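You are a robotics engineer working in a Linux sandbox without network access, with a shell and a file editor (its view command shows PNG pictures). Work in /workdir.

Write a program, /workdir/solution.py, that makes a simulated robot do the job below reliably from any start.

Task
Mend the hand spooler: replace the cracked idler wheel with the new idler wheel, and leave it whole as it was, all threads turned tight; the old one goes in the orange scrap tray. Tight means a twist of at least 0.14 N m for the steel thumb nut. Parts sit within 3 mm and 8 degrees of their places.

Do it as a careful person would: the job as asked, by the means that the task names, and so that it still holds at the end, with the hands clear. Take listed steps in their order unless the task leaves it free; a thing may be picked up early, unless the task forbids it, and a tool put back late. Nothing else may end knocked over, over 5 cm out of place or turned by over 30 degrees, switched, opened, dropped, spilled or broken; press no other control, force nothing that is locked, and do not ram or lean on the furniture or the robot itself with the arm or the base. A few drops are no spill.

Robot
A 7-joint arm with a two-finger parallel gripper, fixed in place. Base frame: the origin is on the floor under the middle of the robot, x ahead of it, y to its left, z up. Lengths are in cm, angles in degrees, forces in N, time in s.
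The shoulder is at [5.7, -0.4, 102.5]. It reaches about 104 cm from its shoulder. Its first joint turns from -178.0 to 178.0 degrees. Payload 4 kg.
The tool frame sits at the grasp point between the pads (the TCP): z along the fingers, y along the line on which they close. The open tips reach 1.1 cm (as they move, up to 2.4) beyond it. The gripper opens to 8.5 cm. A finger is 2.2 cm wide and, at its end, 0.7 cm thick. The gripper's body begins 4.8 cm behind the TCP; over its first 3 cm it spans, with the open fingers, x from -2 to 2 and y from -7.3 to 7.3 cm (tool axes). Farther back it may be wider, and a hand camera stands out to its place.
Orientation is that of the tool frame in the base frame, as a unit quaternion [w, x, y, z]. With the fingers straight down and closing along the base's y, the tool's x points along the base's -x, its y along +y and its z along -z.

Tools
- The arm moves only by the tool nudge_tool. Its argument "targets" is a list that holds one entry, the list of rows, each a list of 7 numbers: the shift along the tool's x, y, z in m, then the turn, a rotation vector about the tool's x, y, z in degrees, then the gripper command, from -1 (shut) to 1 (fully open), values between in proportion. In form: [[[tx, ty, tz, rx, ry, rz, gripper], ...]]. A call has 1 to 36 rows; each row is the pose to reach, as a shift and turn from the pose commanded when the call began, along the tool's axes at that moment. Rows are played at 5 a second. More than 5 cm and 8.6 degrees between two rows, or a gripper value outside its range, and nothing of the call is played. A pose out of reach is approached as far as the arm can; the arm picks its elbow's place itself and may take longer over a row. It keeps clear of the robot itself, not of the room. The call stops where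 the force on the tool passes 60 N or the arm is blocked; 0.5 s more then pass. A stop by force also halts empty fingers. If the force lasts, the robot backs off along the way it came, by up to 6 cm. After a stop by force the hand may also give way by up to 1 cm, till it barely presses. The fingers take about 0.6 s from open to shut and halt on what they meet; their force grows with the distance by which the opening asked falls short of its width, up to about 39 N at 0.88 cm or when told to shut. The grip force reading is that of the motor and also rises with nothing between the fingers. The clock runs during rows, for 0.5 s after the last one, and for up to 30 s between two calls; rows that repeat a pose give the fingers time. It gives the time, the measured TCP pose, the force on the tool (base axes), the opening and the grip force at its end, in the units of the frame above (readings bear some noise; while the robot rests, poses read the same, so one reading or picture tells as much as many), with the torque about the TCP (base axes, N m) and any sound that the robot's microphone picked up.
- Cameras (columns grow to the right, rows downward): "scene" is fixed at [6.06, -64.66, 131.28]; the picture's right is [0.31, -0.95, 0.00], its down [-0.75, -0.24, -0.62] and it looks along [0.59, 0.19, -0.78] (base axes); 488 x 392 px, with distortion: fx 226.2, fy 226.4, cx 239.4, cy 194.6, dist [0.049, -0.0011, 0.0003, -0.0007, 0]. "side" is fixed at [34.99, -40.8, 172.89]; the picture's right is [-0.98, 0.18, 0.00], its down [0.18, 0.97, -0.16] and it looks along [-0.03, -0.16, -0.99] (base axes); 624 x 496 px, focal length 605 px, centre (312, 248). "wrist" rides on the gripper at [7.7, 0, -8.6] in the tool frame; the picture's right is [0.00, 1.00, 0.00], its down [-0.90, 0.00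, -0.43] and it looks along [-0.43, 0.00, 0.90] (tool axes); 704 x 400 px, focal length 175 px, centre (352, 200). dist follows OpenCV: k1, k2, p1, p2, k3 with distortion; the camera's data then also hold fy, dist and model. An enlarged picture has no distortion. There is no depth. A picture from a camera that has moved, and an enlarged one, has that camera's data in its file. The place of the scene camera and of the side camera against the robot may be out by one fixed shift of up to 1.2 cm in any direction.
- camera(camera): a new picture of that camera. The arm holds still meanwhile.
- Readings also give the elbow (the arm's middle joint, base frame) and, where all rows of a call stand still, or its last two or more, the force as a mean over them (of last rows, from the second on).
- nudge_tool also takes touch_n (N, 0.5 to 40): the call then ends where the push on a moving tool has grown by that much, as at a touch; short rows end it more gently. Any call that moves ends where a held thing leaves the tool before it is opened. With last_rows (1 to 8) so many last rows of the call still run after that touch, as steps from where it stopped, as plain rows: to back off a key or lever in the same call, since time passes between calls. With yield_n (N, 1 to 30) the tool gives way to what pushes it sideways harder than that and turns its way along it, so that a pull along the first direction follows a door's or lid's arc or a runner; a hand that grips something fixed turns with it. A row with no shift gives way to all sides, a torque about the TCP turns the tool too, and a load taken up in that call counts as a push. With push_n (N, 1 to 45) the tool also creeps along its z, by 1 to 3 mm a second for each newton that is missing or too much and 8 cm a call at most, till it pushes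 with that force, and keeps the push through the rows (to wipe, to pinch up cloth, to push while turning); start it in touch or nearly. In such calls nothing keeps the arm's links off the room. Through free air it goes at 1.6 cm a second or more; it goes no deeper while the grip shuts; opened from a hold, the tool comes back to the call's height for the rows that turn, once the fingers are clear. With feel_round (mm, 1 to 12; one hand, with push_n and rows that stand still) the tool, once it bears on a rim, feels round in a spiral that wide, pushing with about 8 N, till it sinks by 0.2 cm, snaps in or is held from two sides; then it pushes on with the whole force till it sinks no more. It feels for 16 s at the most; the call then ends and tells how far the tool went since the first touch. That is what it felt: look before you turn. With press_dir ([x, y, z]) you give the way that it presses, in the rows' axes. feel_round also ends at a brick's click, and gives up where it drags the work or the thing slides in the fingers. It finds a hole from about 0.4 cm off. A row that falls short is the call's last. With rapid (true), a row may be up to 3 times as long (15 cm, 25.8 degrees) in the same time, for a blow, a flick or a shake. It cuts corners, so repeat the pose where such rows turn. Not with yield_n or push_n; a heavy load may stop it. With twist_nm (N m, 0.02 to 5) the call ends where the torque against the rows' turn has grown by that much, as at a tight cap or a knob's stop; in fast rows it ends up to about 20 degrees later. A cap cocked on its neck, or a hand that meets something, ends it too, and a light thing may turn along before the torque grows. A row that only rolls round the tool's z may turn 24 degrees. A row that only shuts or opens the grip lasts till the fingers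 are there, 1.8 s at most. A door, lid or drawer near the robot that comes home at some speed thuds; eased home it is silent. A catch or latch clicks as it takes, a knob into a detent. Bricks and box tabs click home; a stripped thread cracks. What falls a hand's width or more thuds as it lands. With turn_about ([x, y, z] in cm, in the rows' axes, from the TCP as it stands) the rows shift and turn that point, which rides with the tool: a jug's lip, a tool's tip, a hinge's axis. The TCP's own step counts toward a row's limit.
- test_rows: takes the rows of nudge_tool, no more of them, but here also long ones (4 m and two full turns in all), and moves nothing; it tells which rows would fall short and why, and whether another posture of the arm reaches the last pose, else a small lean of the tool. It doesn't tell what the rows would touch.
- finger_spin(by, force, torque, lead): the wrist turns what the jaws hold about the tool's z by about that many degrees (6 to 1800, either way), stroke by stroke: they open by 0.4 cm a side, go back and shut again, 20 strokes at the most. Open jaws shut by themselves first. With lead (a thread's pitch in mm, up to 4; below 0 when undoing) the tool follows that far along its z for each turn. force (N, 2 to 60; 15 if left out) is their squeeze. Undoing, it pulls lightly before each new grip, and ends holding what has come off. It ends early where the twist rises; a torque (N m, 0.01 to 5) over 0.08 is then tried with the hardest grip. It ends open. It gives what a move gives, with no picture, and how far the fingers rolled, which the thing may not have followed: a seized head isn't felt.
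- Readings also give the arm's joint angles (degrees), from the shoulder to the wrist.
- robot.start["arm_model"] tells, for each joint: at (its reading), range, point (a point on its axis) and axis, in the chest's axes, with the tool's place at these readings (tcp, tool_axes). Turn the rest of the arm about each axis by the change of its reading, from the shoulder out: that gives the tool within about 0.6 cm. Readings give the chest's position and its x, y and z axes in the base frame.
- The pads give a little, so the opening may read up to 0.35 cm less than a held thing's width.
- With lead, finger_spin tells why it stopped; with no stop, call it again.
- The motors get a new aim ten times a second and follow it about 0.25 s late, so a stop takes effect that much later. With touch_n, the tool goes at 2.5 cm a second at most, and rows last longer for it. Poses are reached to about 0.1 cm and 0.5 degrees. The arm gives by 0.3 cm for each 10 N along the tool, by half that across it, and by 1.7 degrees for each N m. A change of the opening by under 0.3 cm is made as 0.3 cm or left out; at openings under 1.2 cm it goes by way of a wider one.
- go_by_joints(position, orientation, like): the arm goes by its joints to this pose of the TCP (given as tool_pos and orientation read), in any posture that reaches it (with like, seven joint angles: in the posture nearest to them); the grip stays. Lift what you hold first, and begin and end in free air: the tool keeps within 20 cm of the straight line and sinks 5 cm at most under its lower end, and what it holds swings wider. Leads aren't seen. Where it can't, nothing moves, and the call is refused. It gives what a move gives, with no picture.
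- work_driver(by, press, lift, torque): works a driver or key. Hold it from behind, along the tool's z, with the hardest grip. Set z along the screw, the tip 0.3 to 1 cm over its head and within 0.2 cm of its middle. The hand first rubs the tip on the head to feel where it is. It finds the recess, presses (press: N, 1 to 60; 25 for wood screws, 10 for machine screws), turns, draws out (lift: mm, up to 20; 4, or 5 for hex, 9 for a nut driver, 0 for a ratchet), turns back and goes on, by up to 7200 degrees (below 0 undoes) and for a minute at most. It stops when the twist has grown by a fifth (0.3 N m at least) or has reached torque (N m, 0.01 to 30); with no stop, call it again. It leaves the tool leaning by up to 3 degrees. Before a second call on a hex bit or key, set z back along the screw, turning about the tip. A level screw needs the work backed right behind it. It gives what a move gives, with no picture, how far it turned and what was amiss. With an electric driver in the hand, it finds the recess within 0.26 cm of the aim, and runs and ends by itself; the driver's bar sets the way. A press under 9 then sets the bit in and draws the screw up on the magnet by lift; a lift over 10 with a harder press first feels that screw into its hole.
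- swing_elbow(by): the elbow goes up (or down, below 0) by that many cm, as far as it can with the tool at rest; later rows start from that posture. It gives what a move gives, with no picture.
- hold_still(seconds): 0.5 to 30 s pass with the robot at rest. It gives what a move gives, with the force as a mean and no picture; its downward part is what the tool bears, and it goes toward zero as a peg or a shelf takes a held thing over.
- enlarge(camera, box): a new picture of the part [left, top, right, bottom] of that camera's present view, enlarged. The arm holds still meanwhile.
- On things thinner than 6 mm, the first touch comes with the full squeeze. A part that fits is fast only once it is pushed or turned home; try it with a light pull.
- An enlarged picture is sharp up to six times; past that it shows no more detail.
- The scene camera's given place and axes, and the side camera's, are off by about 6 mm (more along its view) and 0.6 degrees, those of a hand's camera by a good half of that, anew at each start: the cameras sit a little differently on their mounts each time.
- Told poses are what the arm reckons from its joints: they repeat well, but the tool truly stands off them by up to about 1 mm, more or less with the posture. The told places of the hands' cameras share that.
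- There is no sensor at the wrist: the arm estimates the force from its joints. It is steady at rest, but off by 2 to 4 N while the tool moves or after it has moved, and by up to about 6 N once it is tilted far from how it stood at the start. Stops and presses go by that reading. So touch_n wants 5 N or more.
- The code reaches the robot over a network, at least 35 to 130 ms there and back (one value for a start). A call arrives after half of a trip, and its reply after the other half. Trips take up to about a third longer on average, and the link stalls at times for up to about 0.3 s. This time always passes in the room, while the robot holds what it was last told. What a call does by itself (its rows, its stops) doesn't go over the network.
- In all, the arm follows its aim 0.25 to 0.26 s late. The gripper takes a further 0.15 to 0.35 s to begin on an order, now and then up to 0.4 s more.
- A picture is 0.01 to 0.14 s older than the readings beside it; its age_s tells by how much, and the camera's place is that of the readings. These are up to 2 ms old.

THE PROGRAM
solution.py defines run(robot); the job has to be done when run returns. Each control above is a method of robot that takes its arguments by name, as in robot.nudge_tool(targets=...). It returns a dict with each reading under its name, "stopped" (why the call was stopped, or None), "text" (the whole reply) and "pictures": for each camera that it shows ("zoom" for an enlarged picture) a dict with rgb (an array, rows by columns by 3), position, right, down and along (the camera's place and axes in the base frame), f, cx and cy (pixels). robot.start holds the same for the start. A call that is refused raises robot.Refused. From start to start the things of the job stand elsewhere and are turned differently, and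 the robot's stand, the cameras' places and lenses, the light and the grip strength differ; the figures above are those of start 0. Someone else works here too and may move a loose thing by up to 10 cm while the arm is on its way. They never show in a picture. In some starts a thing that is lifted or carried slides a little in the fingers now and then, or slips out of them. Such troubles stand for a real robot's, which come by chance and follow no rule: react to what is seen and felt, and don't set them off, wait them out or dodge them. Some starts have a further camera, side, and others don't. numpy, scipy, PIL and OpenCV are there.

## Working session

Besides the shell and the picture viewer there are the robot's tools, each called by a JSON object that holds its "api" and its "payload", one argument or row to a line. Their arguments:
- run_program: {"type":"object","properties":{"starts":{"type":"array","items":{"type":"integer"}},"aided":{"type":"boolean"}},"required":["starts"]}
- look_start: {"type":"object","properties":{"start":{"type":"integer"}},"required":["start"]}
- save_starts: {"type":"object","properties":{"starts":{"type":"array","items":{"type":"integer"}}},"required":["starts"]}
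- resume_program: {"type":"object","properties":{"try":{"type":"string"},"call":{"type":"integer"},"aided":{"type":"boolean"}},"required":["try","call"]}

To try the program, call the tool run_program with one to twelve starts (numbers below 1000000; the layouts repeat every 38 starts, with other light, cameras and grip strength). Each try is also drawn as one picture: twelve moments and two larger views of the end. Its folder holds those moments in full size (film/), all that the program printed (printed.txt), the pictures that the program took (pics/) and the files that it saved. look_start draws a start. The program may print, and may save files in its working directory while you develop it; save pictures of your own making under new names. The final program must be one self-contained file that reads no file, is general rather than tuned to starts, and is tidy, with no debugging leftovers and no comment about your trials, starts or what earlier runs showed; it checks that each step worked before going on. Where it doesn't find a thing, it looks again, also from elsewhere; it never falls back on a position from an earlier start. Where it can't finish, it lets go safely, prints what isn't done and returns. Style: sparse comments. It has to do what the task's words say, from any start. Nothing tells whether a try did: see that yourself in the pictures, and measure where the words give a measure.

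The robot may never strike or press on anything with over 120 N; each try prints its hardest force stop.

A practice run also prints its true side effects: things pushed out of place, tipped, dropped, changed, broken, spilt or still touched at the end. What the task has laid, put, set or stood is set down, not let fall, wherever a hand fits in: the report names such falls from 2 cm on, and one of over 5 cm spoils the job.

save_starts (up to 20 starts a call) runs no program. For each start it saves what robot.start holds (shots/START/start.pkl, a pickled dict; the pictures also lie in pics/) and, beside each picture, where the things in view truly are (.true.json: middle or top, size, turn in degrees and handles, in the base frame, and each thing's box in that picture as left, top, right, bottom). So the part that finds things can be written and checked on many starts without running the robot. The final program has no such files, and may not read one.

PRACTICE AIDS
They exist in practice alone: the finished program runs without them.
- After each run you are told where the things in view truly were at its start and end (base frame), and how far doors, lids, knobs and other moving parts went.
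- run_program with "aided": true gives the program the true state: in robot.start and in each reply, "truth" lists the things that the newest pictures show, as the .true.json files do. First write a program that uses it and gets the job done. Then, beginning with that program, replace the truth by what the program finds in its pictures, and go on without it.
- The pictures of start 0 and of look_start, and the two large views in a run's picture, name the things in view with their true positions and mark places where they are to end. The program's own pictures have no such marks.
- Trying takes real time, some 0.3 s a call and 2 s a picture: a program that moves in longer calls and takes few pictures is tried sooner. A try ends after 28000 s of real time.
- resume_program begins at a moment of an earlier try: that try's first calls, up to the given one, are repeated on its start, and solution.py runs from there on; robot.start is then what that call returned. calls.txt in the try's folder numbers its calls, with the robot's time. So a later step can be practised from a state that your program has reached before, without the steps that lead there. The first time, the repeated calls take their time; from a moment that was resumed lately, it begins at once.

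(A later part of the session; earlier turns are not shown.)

{"api": "run_program", "payload": {
  "starts": [100,101,102,103,104,105,106,107,108,109,110,111]
}}

```text
start 100: the program ran to its end; ended at 655 s after 195 calls; force stops 0; side effects: none; picture: runs/027_start100/film.png
truly, at the start (base frame, cm): hand spooler middle [50.2, -28.2, 76.4], turned -179.0 degrees; new idler wheel middle [34.7, -40.1, 74.6], turned 158.0 degrees; steel thumb nut middle [48.4, -28.2, 78.9], turned -179.0 degrees; cracked idler wheel middle [48.4, -28.2, 77.4], turned -179.0 degrees; tray top [62.7, -13.2, 74.4], turned -135.0 degrees; orange scrap tray middle [62.7, -13.2, 75.0], turned -135.0 degrees
truly, at the end (base frame, cm): hand spooler middle [50.2, -28.2, 76.4], turned -180.0 degrees; new idler wheel middle [48.4, -28.2, 77.4], turned 139.0 degrees; steel thumb nut middle [48.4, -28.2, 78.9], turned -52.0 degrees; cracked idler wheel middle [62.8, -13.3, 75.0], turned -45.0 degrees; tray top [62.8, -13.2, 74.4], turned -135.0 degrees; bobbin pulley middle [44.9, -28.2, 77.5], turned to 0.0 degrees (shut 0.0, open 360.0); crank wheel middle [54.8, -28.1, 77.4], turned to -0.0 degrees (shut 0.0, open 360.0); orange scrap tray middle [62.8, -13.2, 75.0], turned -135.0 degrees; hand spooler leaflet middle [62.2, -53.6, 87.3], turned -142.0 degrees; lace roof middle [24.9, -58.1, 77.3], turned -45.0 degrees; lace spire middle [14.6, -48.6, 78.9], turned -135.0 degrees
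truly, parts that move: bobbin pulley turns from 0 (shut) to 360 (open) degrees: 0 at the start, 0 to 0 on the way, 0 at the end; crank wheel turns from 0 (shut) to 360 (open) degrees: 0 at the start, 0 to 0 on the way, -0 at the end
The spooler is mended.

start 101: the program ran to its end; ended at 687 s after 193 calls; force stops 0; side effects: none; picture: runs/027_start101/film.png
truly, at the start (base frame, cm): hand spooler middle [44.8, -47.0, 76.4], turned -158.0 degrees; new idler wheel middle [52.7, -20.6, 74.6], turned -99.0 degrees; steel thumb nut middle [43.1, -47.7, 78.9], turned -158.0 degrees; cracked idler wheel middle [43.1, -47.7, 77.4], turned -158.0 degrees; tray top [66.3, -16.8, 74.4], turned -135.0 degrees; orange scrap tray middle [66.3, -16.8, 75.0], turned -135.0 degrees; crank wheel middle [49.1, -45.3, 77.4], turned to 0.0 degrees (shut 0.0, open 360.0)
truly, at the end (base frame, cm): hand spooler middle [44.8, -47.0, 76.4], turned -158.0 degrees; new idler wheel middle [43.1, -47.7, 77.4], turned 133.0 degrees; steel thumb nut middle [43.1, -47.7, 78.9], turned -41.0 degrees; cracked idler wheel middle [66.3, -16.8, 75.0], turned 131.0 degrees; tray top [66.3, -16.8, 74.4], turned -135.0 degrees; bobbin pulley middle [39.9, -49.0, 77.5], turned to -0.0 degrees (shut 0.0, open 360.0); crank wheel middle [49.1, -45.3, 77.4], turned to -0.0 degrees (shut 0.0, open 360.0); lace roof middle [28.4, -61.7, 77.3], turned -45.0 degrees; lace spire middle [18.2, -52.1, 78.9], turned -135.0 degrees; hand spooler leaflet middle [74.0, -53.9, 87.3], turned -120.0 degrees; tall lace wall middle [21.2, -72.1, 81.1], turned -135.0 degrees; tall lace wall middle [18.5, -69.5, 81.1], turned -135.0 degrees; tall lace wall middle [23.9, -74.8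, 81.1], turned -135.0 degrees; tall lace wall middle [26.6, -77.5, 81.1], turned -135.0 degrees; lace fence middle [15.8, -66.7, 76.8], turned -135.0 degrees; narrow panel holder middle [17.1, -68.0, 74.9], turned -135.0 degrees
truly, parts that move: crank wheel turns from 0 (shut) to 360 (open) degrees: 0 at the start, 0 to 0 on the way, -0 at the end; bobbin pulley turns from 0 (shut) to 360 (open) degrees: 0 at the start, 0 to 0 on the way, -0 at the end
The spooler is mended.

start 102: the program ran to its end; ended at 647 s after 191 calls; force stops 0; side effects: none; picture: runs/027_start102/film.png
truly, at the start (base frame, cm): hand spooler middle [16.0, -48.3, 76.4], turned -174.0 degrees; new idler wheel middle [32.9, -58.8, 74.6], turned 153.0 degrees; steel thumb nut middle [14.2, -48.5, 78.9], turned -174.0 degrees; cracked idler wheel middle [14.2, -48.5, 77.4], turned -174.0 degrees; tray top [17.6, -63.0, 74.4], turned -88.0 degrees; crank wheel middle [20.6, -47.8, 77.4], turned to 0.0 degrees (shut 0.0, open 360.0); bobbin pulley middle [10.8, -48.9, 77.5], turned to 0.0 degrees (shut 0.0, open 360.0); orange scrap tray middle [17.6, -63.0, 75.0], turned -88.0 degrees
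truly, at the end (base frame, cm): hand spooler middle [16.0, -48.3, 76.4], turned -174.0 degrees; new idler wheel middle [14.2, -48.5, 77.4], turned 99.0 degrees; steel thumb nut middle [14.2, -48.5, 78.9], turned -78.0 degrees; cracked idler wheel middle [17.7, -63.0, 75.0], turned -164.0 degrees; tray top [17.6, -63.0, 74.4], turned -88.0 degrees; bobbin pulley middle [10.7, -48.8, 77.5], turned to 0.0 degrees (shut 0.0, open 360.0); crank wheel middle [20.5, -47.8, 77.4], turned to -0.0 degrees (shut 0.0, open 360.0); orange scrap tray middle [17.6, -63.0, 75.0], turned -88.0 degrees; lace spire middle [-19.0, -49.7, 78.9], turned 180.0 degrees; lace roof middle [-18.5, -63.7, 77.3], turned -90.0 degrees; hand spooler leaflet middle [21.6, -86.9, 87.3], turned 167.0 degrees
truly, parts that move: crank wheel turns from 0 (shut) to 360 (open) degrees: 0 at the start, 0 to 0 on the way, -0 at the end; bobbin pulley turns from 0 (shut) to 360 (open) degrees: 0 at the start, 0 to 0 on the way, 0 at the end
The spooler is mended.

start 103: the program ran to its end; ended at 670 s after 191 calls; force stops 0; side effects: none; picture: runs/027_start103/film.png
truly, at the start (base frame, cm): hand spooler middle [10.9, -67.3, 76.4], turned 156.0 degrees; new idler wheel middle [9.5, -46.3, 74.6], turned 23.0 degrees; steel thumb nut middle [9.3, -66.5, 78.9], turned 156.0 degrees; cracked idler wheel middle [9.3, -66.5, 77.4], turned 156.0 degrees; tray top [40.0, -58.7, 74.4], turned 180.0 degrees; lace spire middle [-19.0, -49.7, 78.9], turned 180.0 degrees; lace fence middle [-31.0, -46.9, 76.8], turned -180.0 degrees; lace fence middle [-31.0, -50.7, 76.8], turned -180.0 degrees; lace fence middle [-31.0, -54.5, 76.8], turned -180.0 degrees; tall lace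 wall middle [-31.0, -62.2, 81.1], turned -180.0 degrees; lace roof middle [-18.5, -63.7, 77.3], turned -90.0 degrees; lace fence middle [-31.0, -58.3, 76.8], turned -180.0 degrees; tall lace wall middle [-31.0, -66.0, 81.1], turned -180.0 degrees; narrow panel holder middle [-31.0, -60.2, 74.9], turned 180.0 degrees; tall lace wall middle [-31.0, -69.8, 81.1], turned -180.0 degrees; bobbin pulley middle [6.1, -65.1, 77.5], turned to 0.0 degrees (shut 0.0, open 360.0)
truly, at the end (base frame, cm): hand spooler middle [10.9, -67.2, 76.4], turned 156.0 degrees; new idler wheel middle [9.3, -66.5, 77.4], turned -80.0 degrees; steel thumb nut middle [9.3, -66.5, 78.9], turned -93.0 degrees; cracked idler wheel middle [39.9, -58.7, 75.0], turned 90.0 degrees; tray top [40.0, -58.7, 74.4], turned -180.0 degrees; bobbin pulley middle [6.1, -65.1, 77.5], turned to -0.0 degrees (shut 0.0, open 360.0); crank wheel middle [15.1, -69.1, 77.4], turned to -0.0 degrees (shut 0.0, open 360.0); hand spooler leaflet middle [17.7, -90.2, 87.3], turned 176.0 degrees; lace roof middle [-18.5, -63.7, 77.3], turned -90.0 degrees; orange scrap tray middle [40.0, -58.7, 75.0], turned -180.0 degrees; lace spire middle [-19.0, -49.7, 78.9], turned 180.0 degrees; tall lace wall middle [-31.0, -66.0, 81.1], turned -180.0 degrees; tall lace wall middle [-31.0, -69.8, 81.1], turned -180.0 degrees; tall lace wall middle [-31.0, -62.2, 81.1], turned -180.0 degrees; tall lace wall middle [-31.0, -73.6, 81.1], turned -180.0 degrees; lace fence middle [-31.0, -58.3, 76.8], turned -180.0 degrees
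truly, parts that move: bobbin pulley turns from 0 (shut) to 360 (open) degrees: 0 at the start, 0 to 0 on the way, -0 at the end; crank wheel turns from 0 (shut) to 360 (open) degrees: 0 at the start, 0 to 0 on the way, -0 at the end
The spooler is mended.

start 104: the program ran to its end; ended at 644 s after 189 calls; force stops 0; side effects: none; picture: runs/027_start104/film.png
truly, at the start (base frame, cm): hand spooler middle [50.3, -30.1, 76.4], turned -132.0 degrees; new idler wheel middle [38.3, -45.6, 74.6], turned -155.0 degrees; steel thumb nut middle [49.0, -31.4, 78.9], turned -132.0 degrees; cracked idler wheel middle [49.0, -31.4, 77.4], turned -132.0 degrees; tray top [66.3, -16.8, 74.4], turned -135.0 degrees; lace spire middle [18.2, -52.1, 78.9], turned -135.0 degrees; bobbin pulley middle [46.7, -34.0, 77.5], turned to 0.0 degrees (shut 0.0, open 360.0); lace roof middle [28.4, -61.7, 77.3], turned -45.0 degrees; tall lace wall middle [18.5, -69.5, 81.1], turned -135.0 degrees; crank wheel middle [53.4, -26.7, 77.4], turned to 0.0 degrees (shut 0.0, open 360.0); lace fence middle [7.7, -58.6, 76.8], turned -135.0 degrees; lace fence middle [10.4, -61.3, 76.8], turned -135.0 degrees; lace fence middle [13.1, -64.0, 76.8], turned -135.0 degrees; tall lace wall middle [21.2, -72.1, 81.1], turned -135.0 degrees; lace fence middle [15.8, -66.7, 76.8], turned -135.0 degrees; tall lace wall middle [23.9, -74.8, 81.1], turned -135.0 degrees
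truly, at the end (base frame, cm): hand spooler middle [50.2, -30.1, 76.4], turned -132.0 degrees; new idler wheel middle [49.0, -31.4, 77.4], turned 132.0 degrees; steel thumb nut middle [49.0, -31.5, 78.9], turned -69.0 degrees; cracked idler wheel middle [66.3, -16.8, 75.0], turned -45.0 degrees; tray top [66.3, -16.8, 74.4], turned -135.0 degrees; bobbin pulley middle [46.7, -34.0, 77.5], turned to 0.0 degrees (shut 0.0, open 360.0); crank wheel middle [53.4, -26.7, 77.4], turned to 0.0 degrees (shut 0.0, open 360.0); orange scrap tray middle [66.3, -16.8, 75.0], turned -135.0 degrees; hand spooler leaflet middle [78.4, -51.8, 87.3], turned -119.0 degrees; lace roof middle [28.4, -61.7, 77.3], turned -45.0 degrees; lace spire middle [18.2, -52.1, 78.9], turned -135.0 degrees
truly, parts that move: bobbin pulley turns from 0 (shut) to 360 (open) degrees: 0 at the start, 0 to 0 on the way, 0 at the end; crank wheel turns from 0 (shut) to 360 (open) degrees: 0 at the start, 0 to 0 on the way, 0 at the end
The spooler is mended.

start 105: the program ran to its end; ended at 676 s after 196 calls; force stops 0; side effects: none; picture: runs/027_start105/film.png
truly, at the start (base frame, cm): hand spooler middle [30.5, -61.2, 76.4], turned -162.0 degrees; new idler wheel middle [12.3, -71.6, 74.6], turned -3.0 degrees; steel thumb nut middle [28.8, -61.8, 78.9], turned -162.0 degrees; cracked idler wheel middle [28.8, -61.8, 77.4], turned -162.0 degrees; tray top [50.0, -58.7, 74.4], turned 180.0 degrees; crank wheel middle [34.9, -59.8, 77.4], turned to 0.0 degrees (shut 0.0, open 360.0); bobbin pulley middle [25.5, -62.8, 77.5], turned to 0.0 degrees (shut 0.0, open 360.0)
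truly, at the end (base frame, cm): hand spooler middle [30.5, -61.2, 76.4], turned -162.0 degrees; new idler wheel middle [28.8, -61.7, 77.4], turned -65.0 degrees; steel thumb nut middle [28.8, -61.7, 78.9], turned -123.0 degrees; cracked idler wheel middle [50.1, -58.8, 75.0], turned -75.0 degrees; tray top [50.0, -58.7, 74.4], turned 180.0 degrees; bobbin pulley middle [25.5, -62.8, 77.5], turned to 0.0 degrees (shut 0.0, open 360.0); crank wheel middle [34.9, -59.8, 77.4], turned to 0.0 degrees (shut 0.0, open 360.0); orange scrap tray middle [50.0, -58.7, 75.0], turned 180.0 degrees; hand spooler leaflet middle [35.3, -87.3, 87.3], turned -180.0 degrees; lace roof middle [-8.5, -63.7, 77.3], turned -90.0 degrees; lace spire middle [-9.0, -49.7, 78.9], turned 180.0 degrees
truly, parts that move: crank wheel turns from 0 (shut) to 360 (open) degrees: 0 at the start, 0 to 0 on the way, 0 at the end; bobbin pulley turns from 0 (shut) to 360 (open) degrees: 0 at the start, 0 to 0 on the way, 0 at the end
The spooler is mended.

start 106: the program ran to its end; ended at 642 s after 197 calls; force stops 0; side effects: none; picture: runs/027_start106/film.png
truly, at the start (base frame, cm): hand spooler middle [27.5, -47.4, 76.4], turned -147.0 degrees; new idler wheel middle [3.7, -43.1, 74.6], turned 48.0 degrees; steel thumb nut middle [26.0, -48.4, 78.9], turned -147.0 degrees; cracked idler wheel middle [26.0, -48.4, 77.4], turned -147.0 degrees; tray top [45.0, -53.7, 74.4], turned 180.0 degrees; crank wheel middle [31.4, -44.8, 77.4], turned to 0.0 degrees (shut 0.0, open 360.0); bobbin pulley middle [23.1, -50.3, 77.5], turned to 0.0 degrees (shut 0.0, open 360.0); orange scrap tray middle [45.0, -53.7, 75.0], turned 180.0 degrees; hand spooler leaflet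 middle [19.1, -81.1, 87.3], turned 175.0 degrees; lace spire middle [-14.0, -44.7, 78.9], turned 180.0 degrees
truly, at the end (base frame, cm): hand spooler middle [27.5, -47.4, 76.4], turned -147.0 degrees; new idler wheel middle [26.0, -48.4, 77.4], turned -69.0 degrees; steel thumb nut middle [26.0, -48.4, 78.9], turned 167.0 degrees; cracked idler wheel middle [45.1, -53.7, 75.0], turned -94.0 degrees; tray top [45.0, -53.7, 74.4], turned -180.0 degrees; bobbin pulley middle [23.1, -50.3, 77.5], turned to -0.0 degrees (shut 0.0, open 360.0); crank wheel middle [31.4, -44.8, 77.4], turned to 0.0 degrees (shut 0.0, open 360.0); orange scrap tray middle [45.0, -53.7, 75.0], turned -180.0 degrees; hand spooler leaflet middle [19.1, -81.1, 87.3], turned 175.0 degrees; lace spire middle [-14.0, -44.7, 78.9], turned 180.0 degrees; lace roof middle [-13.5, -58.7, 77.3], turned -90.0 degrees
truly, parts that move: crank wheel turns from 0 (shut) to 360 (open) degrees: 0 at the start, 0 to 0 on the way, 0 at the end; bobbin pulley turns from 0 (shut) to 360 (open) degrees: 0 at the start, 0 to 0 on the way, -0 at the end
The spooler is mended.

start 107: the program ran to its end; ended at 651 s after 195 calls; force stops 0; side effects: none; picture: runs/027_start107/film.png
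truly, at the start (base frame, cm): hand spooler middle [43.7, -30.7, 76.4], turned -117.0 degrees; new idler wheel middle [29.3, -39.4, 74.6], turned -10.0 degrees; steel thumb nut middle [42.9, -32.3, 78.9], turned -117.0 degrees; cracked idler wheel middle [42.9, -32.3, 77.4], turned -117.0 degrees; tray top [62.7, -13.2, 74.4], turned -135.0 degrees; crank wheel middle [45.7, -26.6, 77.4], turned to 0.0 degrees (shut 0.0, open 360.0); orange scrap tray middle [62.7, -13.2, 75.0], turned -135.0 degrees; bobbin pulley middle [41.3, -35.4, 77.5], turned to 0.0 degrees (shut 0.0, open 360.0)
truly, at the end (base frame, cm): hand spooler middle [43.6, -30.7, 76.4], turned -117.0 degrees; new idler wheel middle [42.8, -32.4, 77.4], turned -97.0 degrees; steel thumb nut middle [42.8, -32.3, 78.9], turned 30.0 degrees; cracked idler wheel middle [62.7, -13.1, 75.0], turned 135.0 degrees; tray top [62.8, -13.2, 74.4], turned -135.0 degrees; bobbin pulley middle [41.2, -35.4, 77.5], turned to -0.0 degrees (shut 0.0, open 360.0); crank wheel middle [45.7, -26.6, 77.4], turned to 0.0 degrees (shut 0.0, open 360.0); hand spooler leaflet middle [69.5, -46.5, 87.3], turned -132.0 degrees; orange scrap tray middle [62.8, -13.2, 75.0], turned -135.0 degrees; lace roof middle [24.9, -58.1, 77.3], turned -45.0 degrees; lace spire middle [14.6, -48.6, 78.9], turned -135.0 degrees; tall lace wall middle [15.0, -65.9, 81.1], turned -135.0 degrees; tall lace wall middle [17.7, -68.6, 81.1], turned -135.0 degrees
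truly, parts that move: crank wheel turns from 0 (shut) to 360 (open) degrees: 0 at the start, 0 to 0 on the way, 0 at the end; bobbin pulley turns from 0 (shut) to 360 (open) degrees: 0 at the start, 0 to 0 on the way, -0 at the end
The spooler is mended.

start 108: the program ran to its end; ended at 623 s after 183 calls; force stops 0; side effects: none; picture: runs/027_start108/film.png
truly, at the start (base frame, cm): hand spooler middle [37.9, -45.8, 76.4], turned 177.0 degrees; new idler wheel middle [27.2, -54.8, 74.6], turned 166.0 degrees; steel thumb nut middle [36.1, -45.7, 78.9], turned 177.0 degrees; cracked idler wheel middle [36.1, -45.7, 77.4], turned 177.0 degrees; tray top [37.4, -58.5, 74.4], turned -177.0 degrees; crank wheel middle [42.5, -46.1, 77.4], turned to 0.0 degrees (shut 0.0, open 360.0); bobbin pulley middle [32.6, -45.5, 77.5], turned to 0.0 degrees (shut 0.0, open 360.0)
truly, at the end (base frame, cm): hand spooler middle [37.9, -45.8, 76.4], turned 177.0 degrees; new idler wheel middle [36.1, -45.7, 77.4], turned 153.0 degrees; steel thumb nut middle [36.1, -45.7, 78.9], turned 128.0 degrees; cracked idler wheel middle [37.5, -58.5, 75.0], turned -71.0 degrees; tray top [37.5, -58.6, 74.4], turned -177.0 degrees; bobbin pulley middle [32.6, -45.5, 77.5], turned to 0.0 degrees (shut 0.0, open 360.0); crank wheel middle [42.5, -46.1, 77.4], turned to -0.0 degrees (shut 0.0, open 360.0); orange scrap tray middle [37.5, -58.6, 75.0], turned -177.0 degrees; hand spooler leaflet middle [31.9, -85.3, 87.3], turned 161.0 degrees
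truly, parts that move: crank wheel turns from 0 (shut) to 360 (open) degrees: 0 at the start, 0 to 0 on the way, -0 at the end; bobbin pulley turns from 0 (shut) to 360 (open) degrees: 0 at the start, 0 to 0 on the way, 0 at the end
The spooler is mended.

start 109: the program ran to its end; ended at 694 s after 191 calls; force stops 0; side effects: none; picture: runs/027_start109/film.png
truly, at the start (base frame, cm): hand spooler middle [23.2, -65.1, 76.4], turned -137.0 degrees; new idler wheel middle [4.3, -69.4, 74.6], turned 12.0 degrees; steel thumb nut middle [21.9, -66.3, 78.9], turned -137.0 degrees; cracked idler wheel middle [21.9, -66.3, 77.4], turned -137.0 degrees; tray top [45.0, -68.7, 74.4], turned 180.0 degrees; crank wheel middle [26.6, -61.9, 77.4], turned to 0.0 degrees (shut 0.0, open 360.0)
truly, at the end (base frame, cm): hand spooler middle [23.2, -65.1, 76.4], turned -137.0 degrees; new idler wheel middle [21.9, -66.3, 77.4], turned -25.0 degrees; steel thumb nut middle [21.9, -66.3, 78.9], turned -36.0 degrees; cracked idler wheel middle [45.2, -69.0, 75.0], turned -75.0 degrees; tray top [45.0, -68.8, 74.4], turned 180.0 degrees; bobbin pulley middle [19.4, -68.7, 77.5], turned to -0.7 degrees (shut 0.0, open 360.0); crank wheel middle [26.6, -61.9, 77.4], turned to -0.0 degrees (shut 0.0, open 360.0); orange scrap tray middle [45.0, -68.8, 75.0], turned 180.0 degrees; hand spooler leaflet middle [34.1, -91.9, 87.3], turned 169.0 degrees; lace roof middle [-13.5, -73.7, 77.3], turned -90.0 degrees; lace spire middle [-14.0, -59.7, 78.9], turned 180.0 degrees
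truly, parts that move: crank wheel turns from 0 (shut) to 360 (open) degrees: 0 at the start, 0 to 0 on the way, -0 at the end; bobbin pulley turns from 0 (shut) to 360 (open) degrees: 0 at the start, -0.7 to 0 on the way, -0.7 at the end
The spooler is mended.

start 110: the program ran to its end; ended at 683 s after 230 calls; force stops 0; side effects: none; picture: runs/027_start110/film.png
truly, at the start (base frame, cm): hand spooler middle [52.7, -25.1, 76.4], turned 163.0 degrees; new idler wheel middle [34.1, -36.8, 74.6], turned 120.0 degrees; steel thumb nut middle [51.0, -24.5, 78.9], turned 163.0 degrees; cracked idler wheel middle [51.0, -24.5, 77.4], turned 163.0 degrees; tray top [66.3, -9.7, 74.4], turned -135.0 degrees; bobbin pulley middle [47.7, -23.5, 77.5], turned to 0.0 degrees (shut 0.0, open 360.0); crank wheel middle [57.1, -26.4, 77.4], turned to 0.0 degrees (shut 0.0, open 360.0); lace roof middle [28.4, -54.6, 77.3], turned -45.0 degrees; orange scrap tray middle [66.3, -9.7, 75.0], turned -135.0 degrees; lace spire middle [18.2, -45.0, 78.9], turned -135.0 degrees; hand spooler leaflet middle [81.1, -41.6, 87.3], turned -142.0 degrees
truly, at the end (base frame, cm): hand spooler middle [52.7, -25.0, 76.4], turned 163.0 degrees; new idler wheel middle [51.0, -24.5, 77.4], turned -109.0 degrees; steel thumb nut middle [51.0, -24.5, 78.9], turned 72.0 degrees; cracked idler wheel middle [66.2, -9.8, 75.0], turned -44.0 degrees; tray top [66.3, -9.7, 74.4], turned -135.0 degrees; bobbin pulley middle [47.7, -23.5, 77.5], turned to -0.0 degrees (shut 0.0, open 360.0); crank wheel middle [57.1, -26.4, 77.4], turned to 0.0 degrees (shut 0.0, open 360.0); orange scrap tray middle [66.3, -9.7, 75.0], turned -135.0 degrees; hand spooler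 leaflet middle [81.1, -41.6, 87.3], turned -142.0 degrees; lace roof middle [28.4, -54.6, 77.3], turned -45.0 degrees; lace spire middle [18.2, -45.0, 78.9], turned -135.0 degrees
truly, parts that move: bobbin pulley turns from 0 (shut) to 360 (open) degrees: 0 at the start, 0 to 0 on the way, -0 at the end; crank wheel turns from 0 (shut) to 360 (open) degrees: 0 at the start, 0 to 0 on the way, 0 at the end
The spooler is mended.

start 111: the program ran to its end; ended at 645 s after 202 calls; force stops 0; side effects: none; picture: runs/027_start111/film.png
truly, at the start (base frame, cm): hand spooler middle [29.9, -48.3, 76.4], turned -139.0 degrees; new idler wheel middle [8.4, -46.0, 74.6], turned -17.0 degrees; steel thumb nut middle [28.5, -49.5, 78.9], turned -139.0 degrees; cracked idler wheel middle [28.5, -49.5, 77.4], turned -139.0 degrees; tray top [50.0, -53.7, 74.4], turned -180.0 degrees; crank wheel middle [33.4, -45.3, 77.4], turned to 0.0 degrees (shut 0.0, open 360.0); bobbin pulley middle [25.9, -51.8, 77.5], turned to 0.0 degrees (shut 0.0, open 360.0); orange scrap tray middle [50.0, -53.7, 75.0], turned -180.0 degrees
truly, at the end (base frame, cm): hand spooler middle [29.9, -48.3, 76.4], turned -139.0 degrees; new idler wheel middle [28.5, -49.5, 77.4], turned 126.0 degrees; steel thumb nut middle [28.5, -49.5, 78.9], turned -167.0 degrees; cracked idler wheel middle [50.0, -53.8, 75.0], turned -85.0 degrees; tray top [50.0, -53.7, 74.4], turned 180.0 degrees; bobbin pulley middle [25.9, -51.7, 77.5], turned to -0.0 degrees (shut 0.0, open 360.0); crank wheel middle [33.4, -45.3, 77.4], turned to 0.0 degrees (shut 0.0, open 360.0); orange scrap tray middle [50.0, -53.7, 75.0], turned 180.0 degrees; hand spooler leaflet middle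 [29.5, -81.5, 87.3], turned -175.0 degrees; lace spire middle [-9.0, -44.7, 78.9], turned -180.0 degrees; lace roof middle [-8.5, -58.7, 77.3], turned -90.0 degrees
truly, parts that move: crank wheel turns from 0 (shut) to 360 (open) degrees: 0 at the start, 0 to 0 on the way, 0 at the end; bobbin pulley turns from 0 (shut) to 360 (open) degrees: 0 at the start, 0 to 0 on the way, -0 at the end
The spooler is mended.
```

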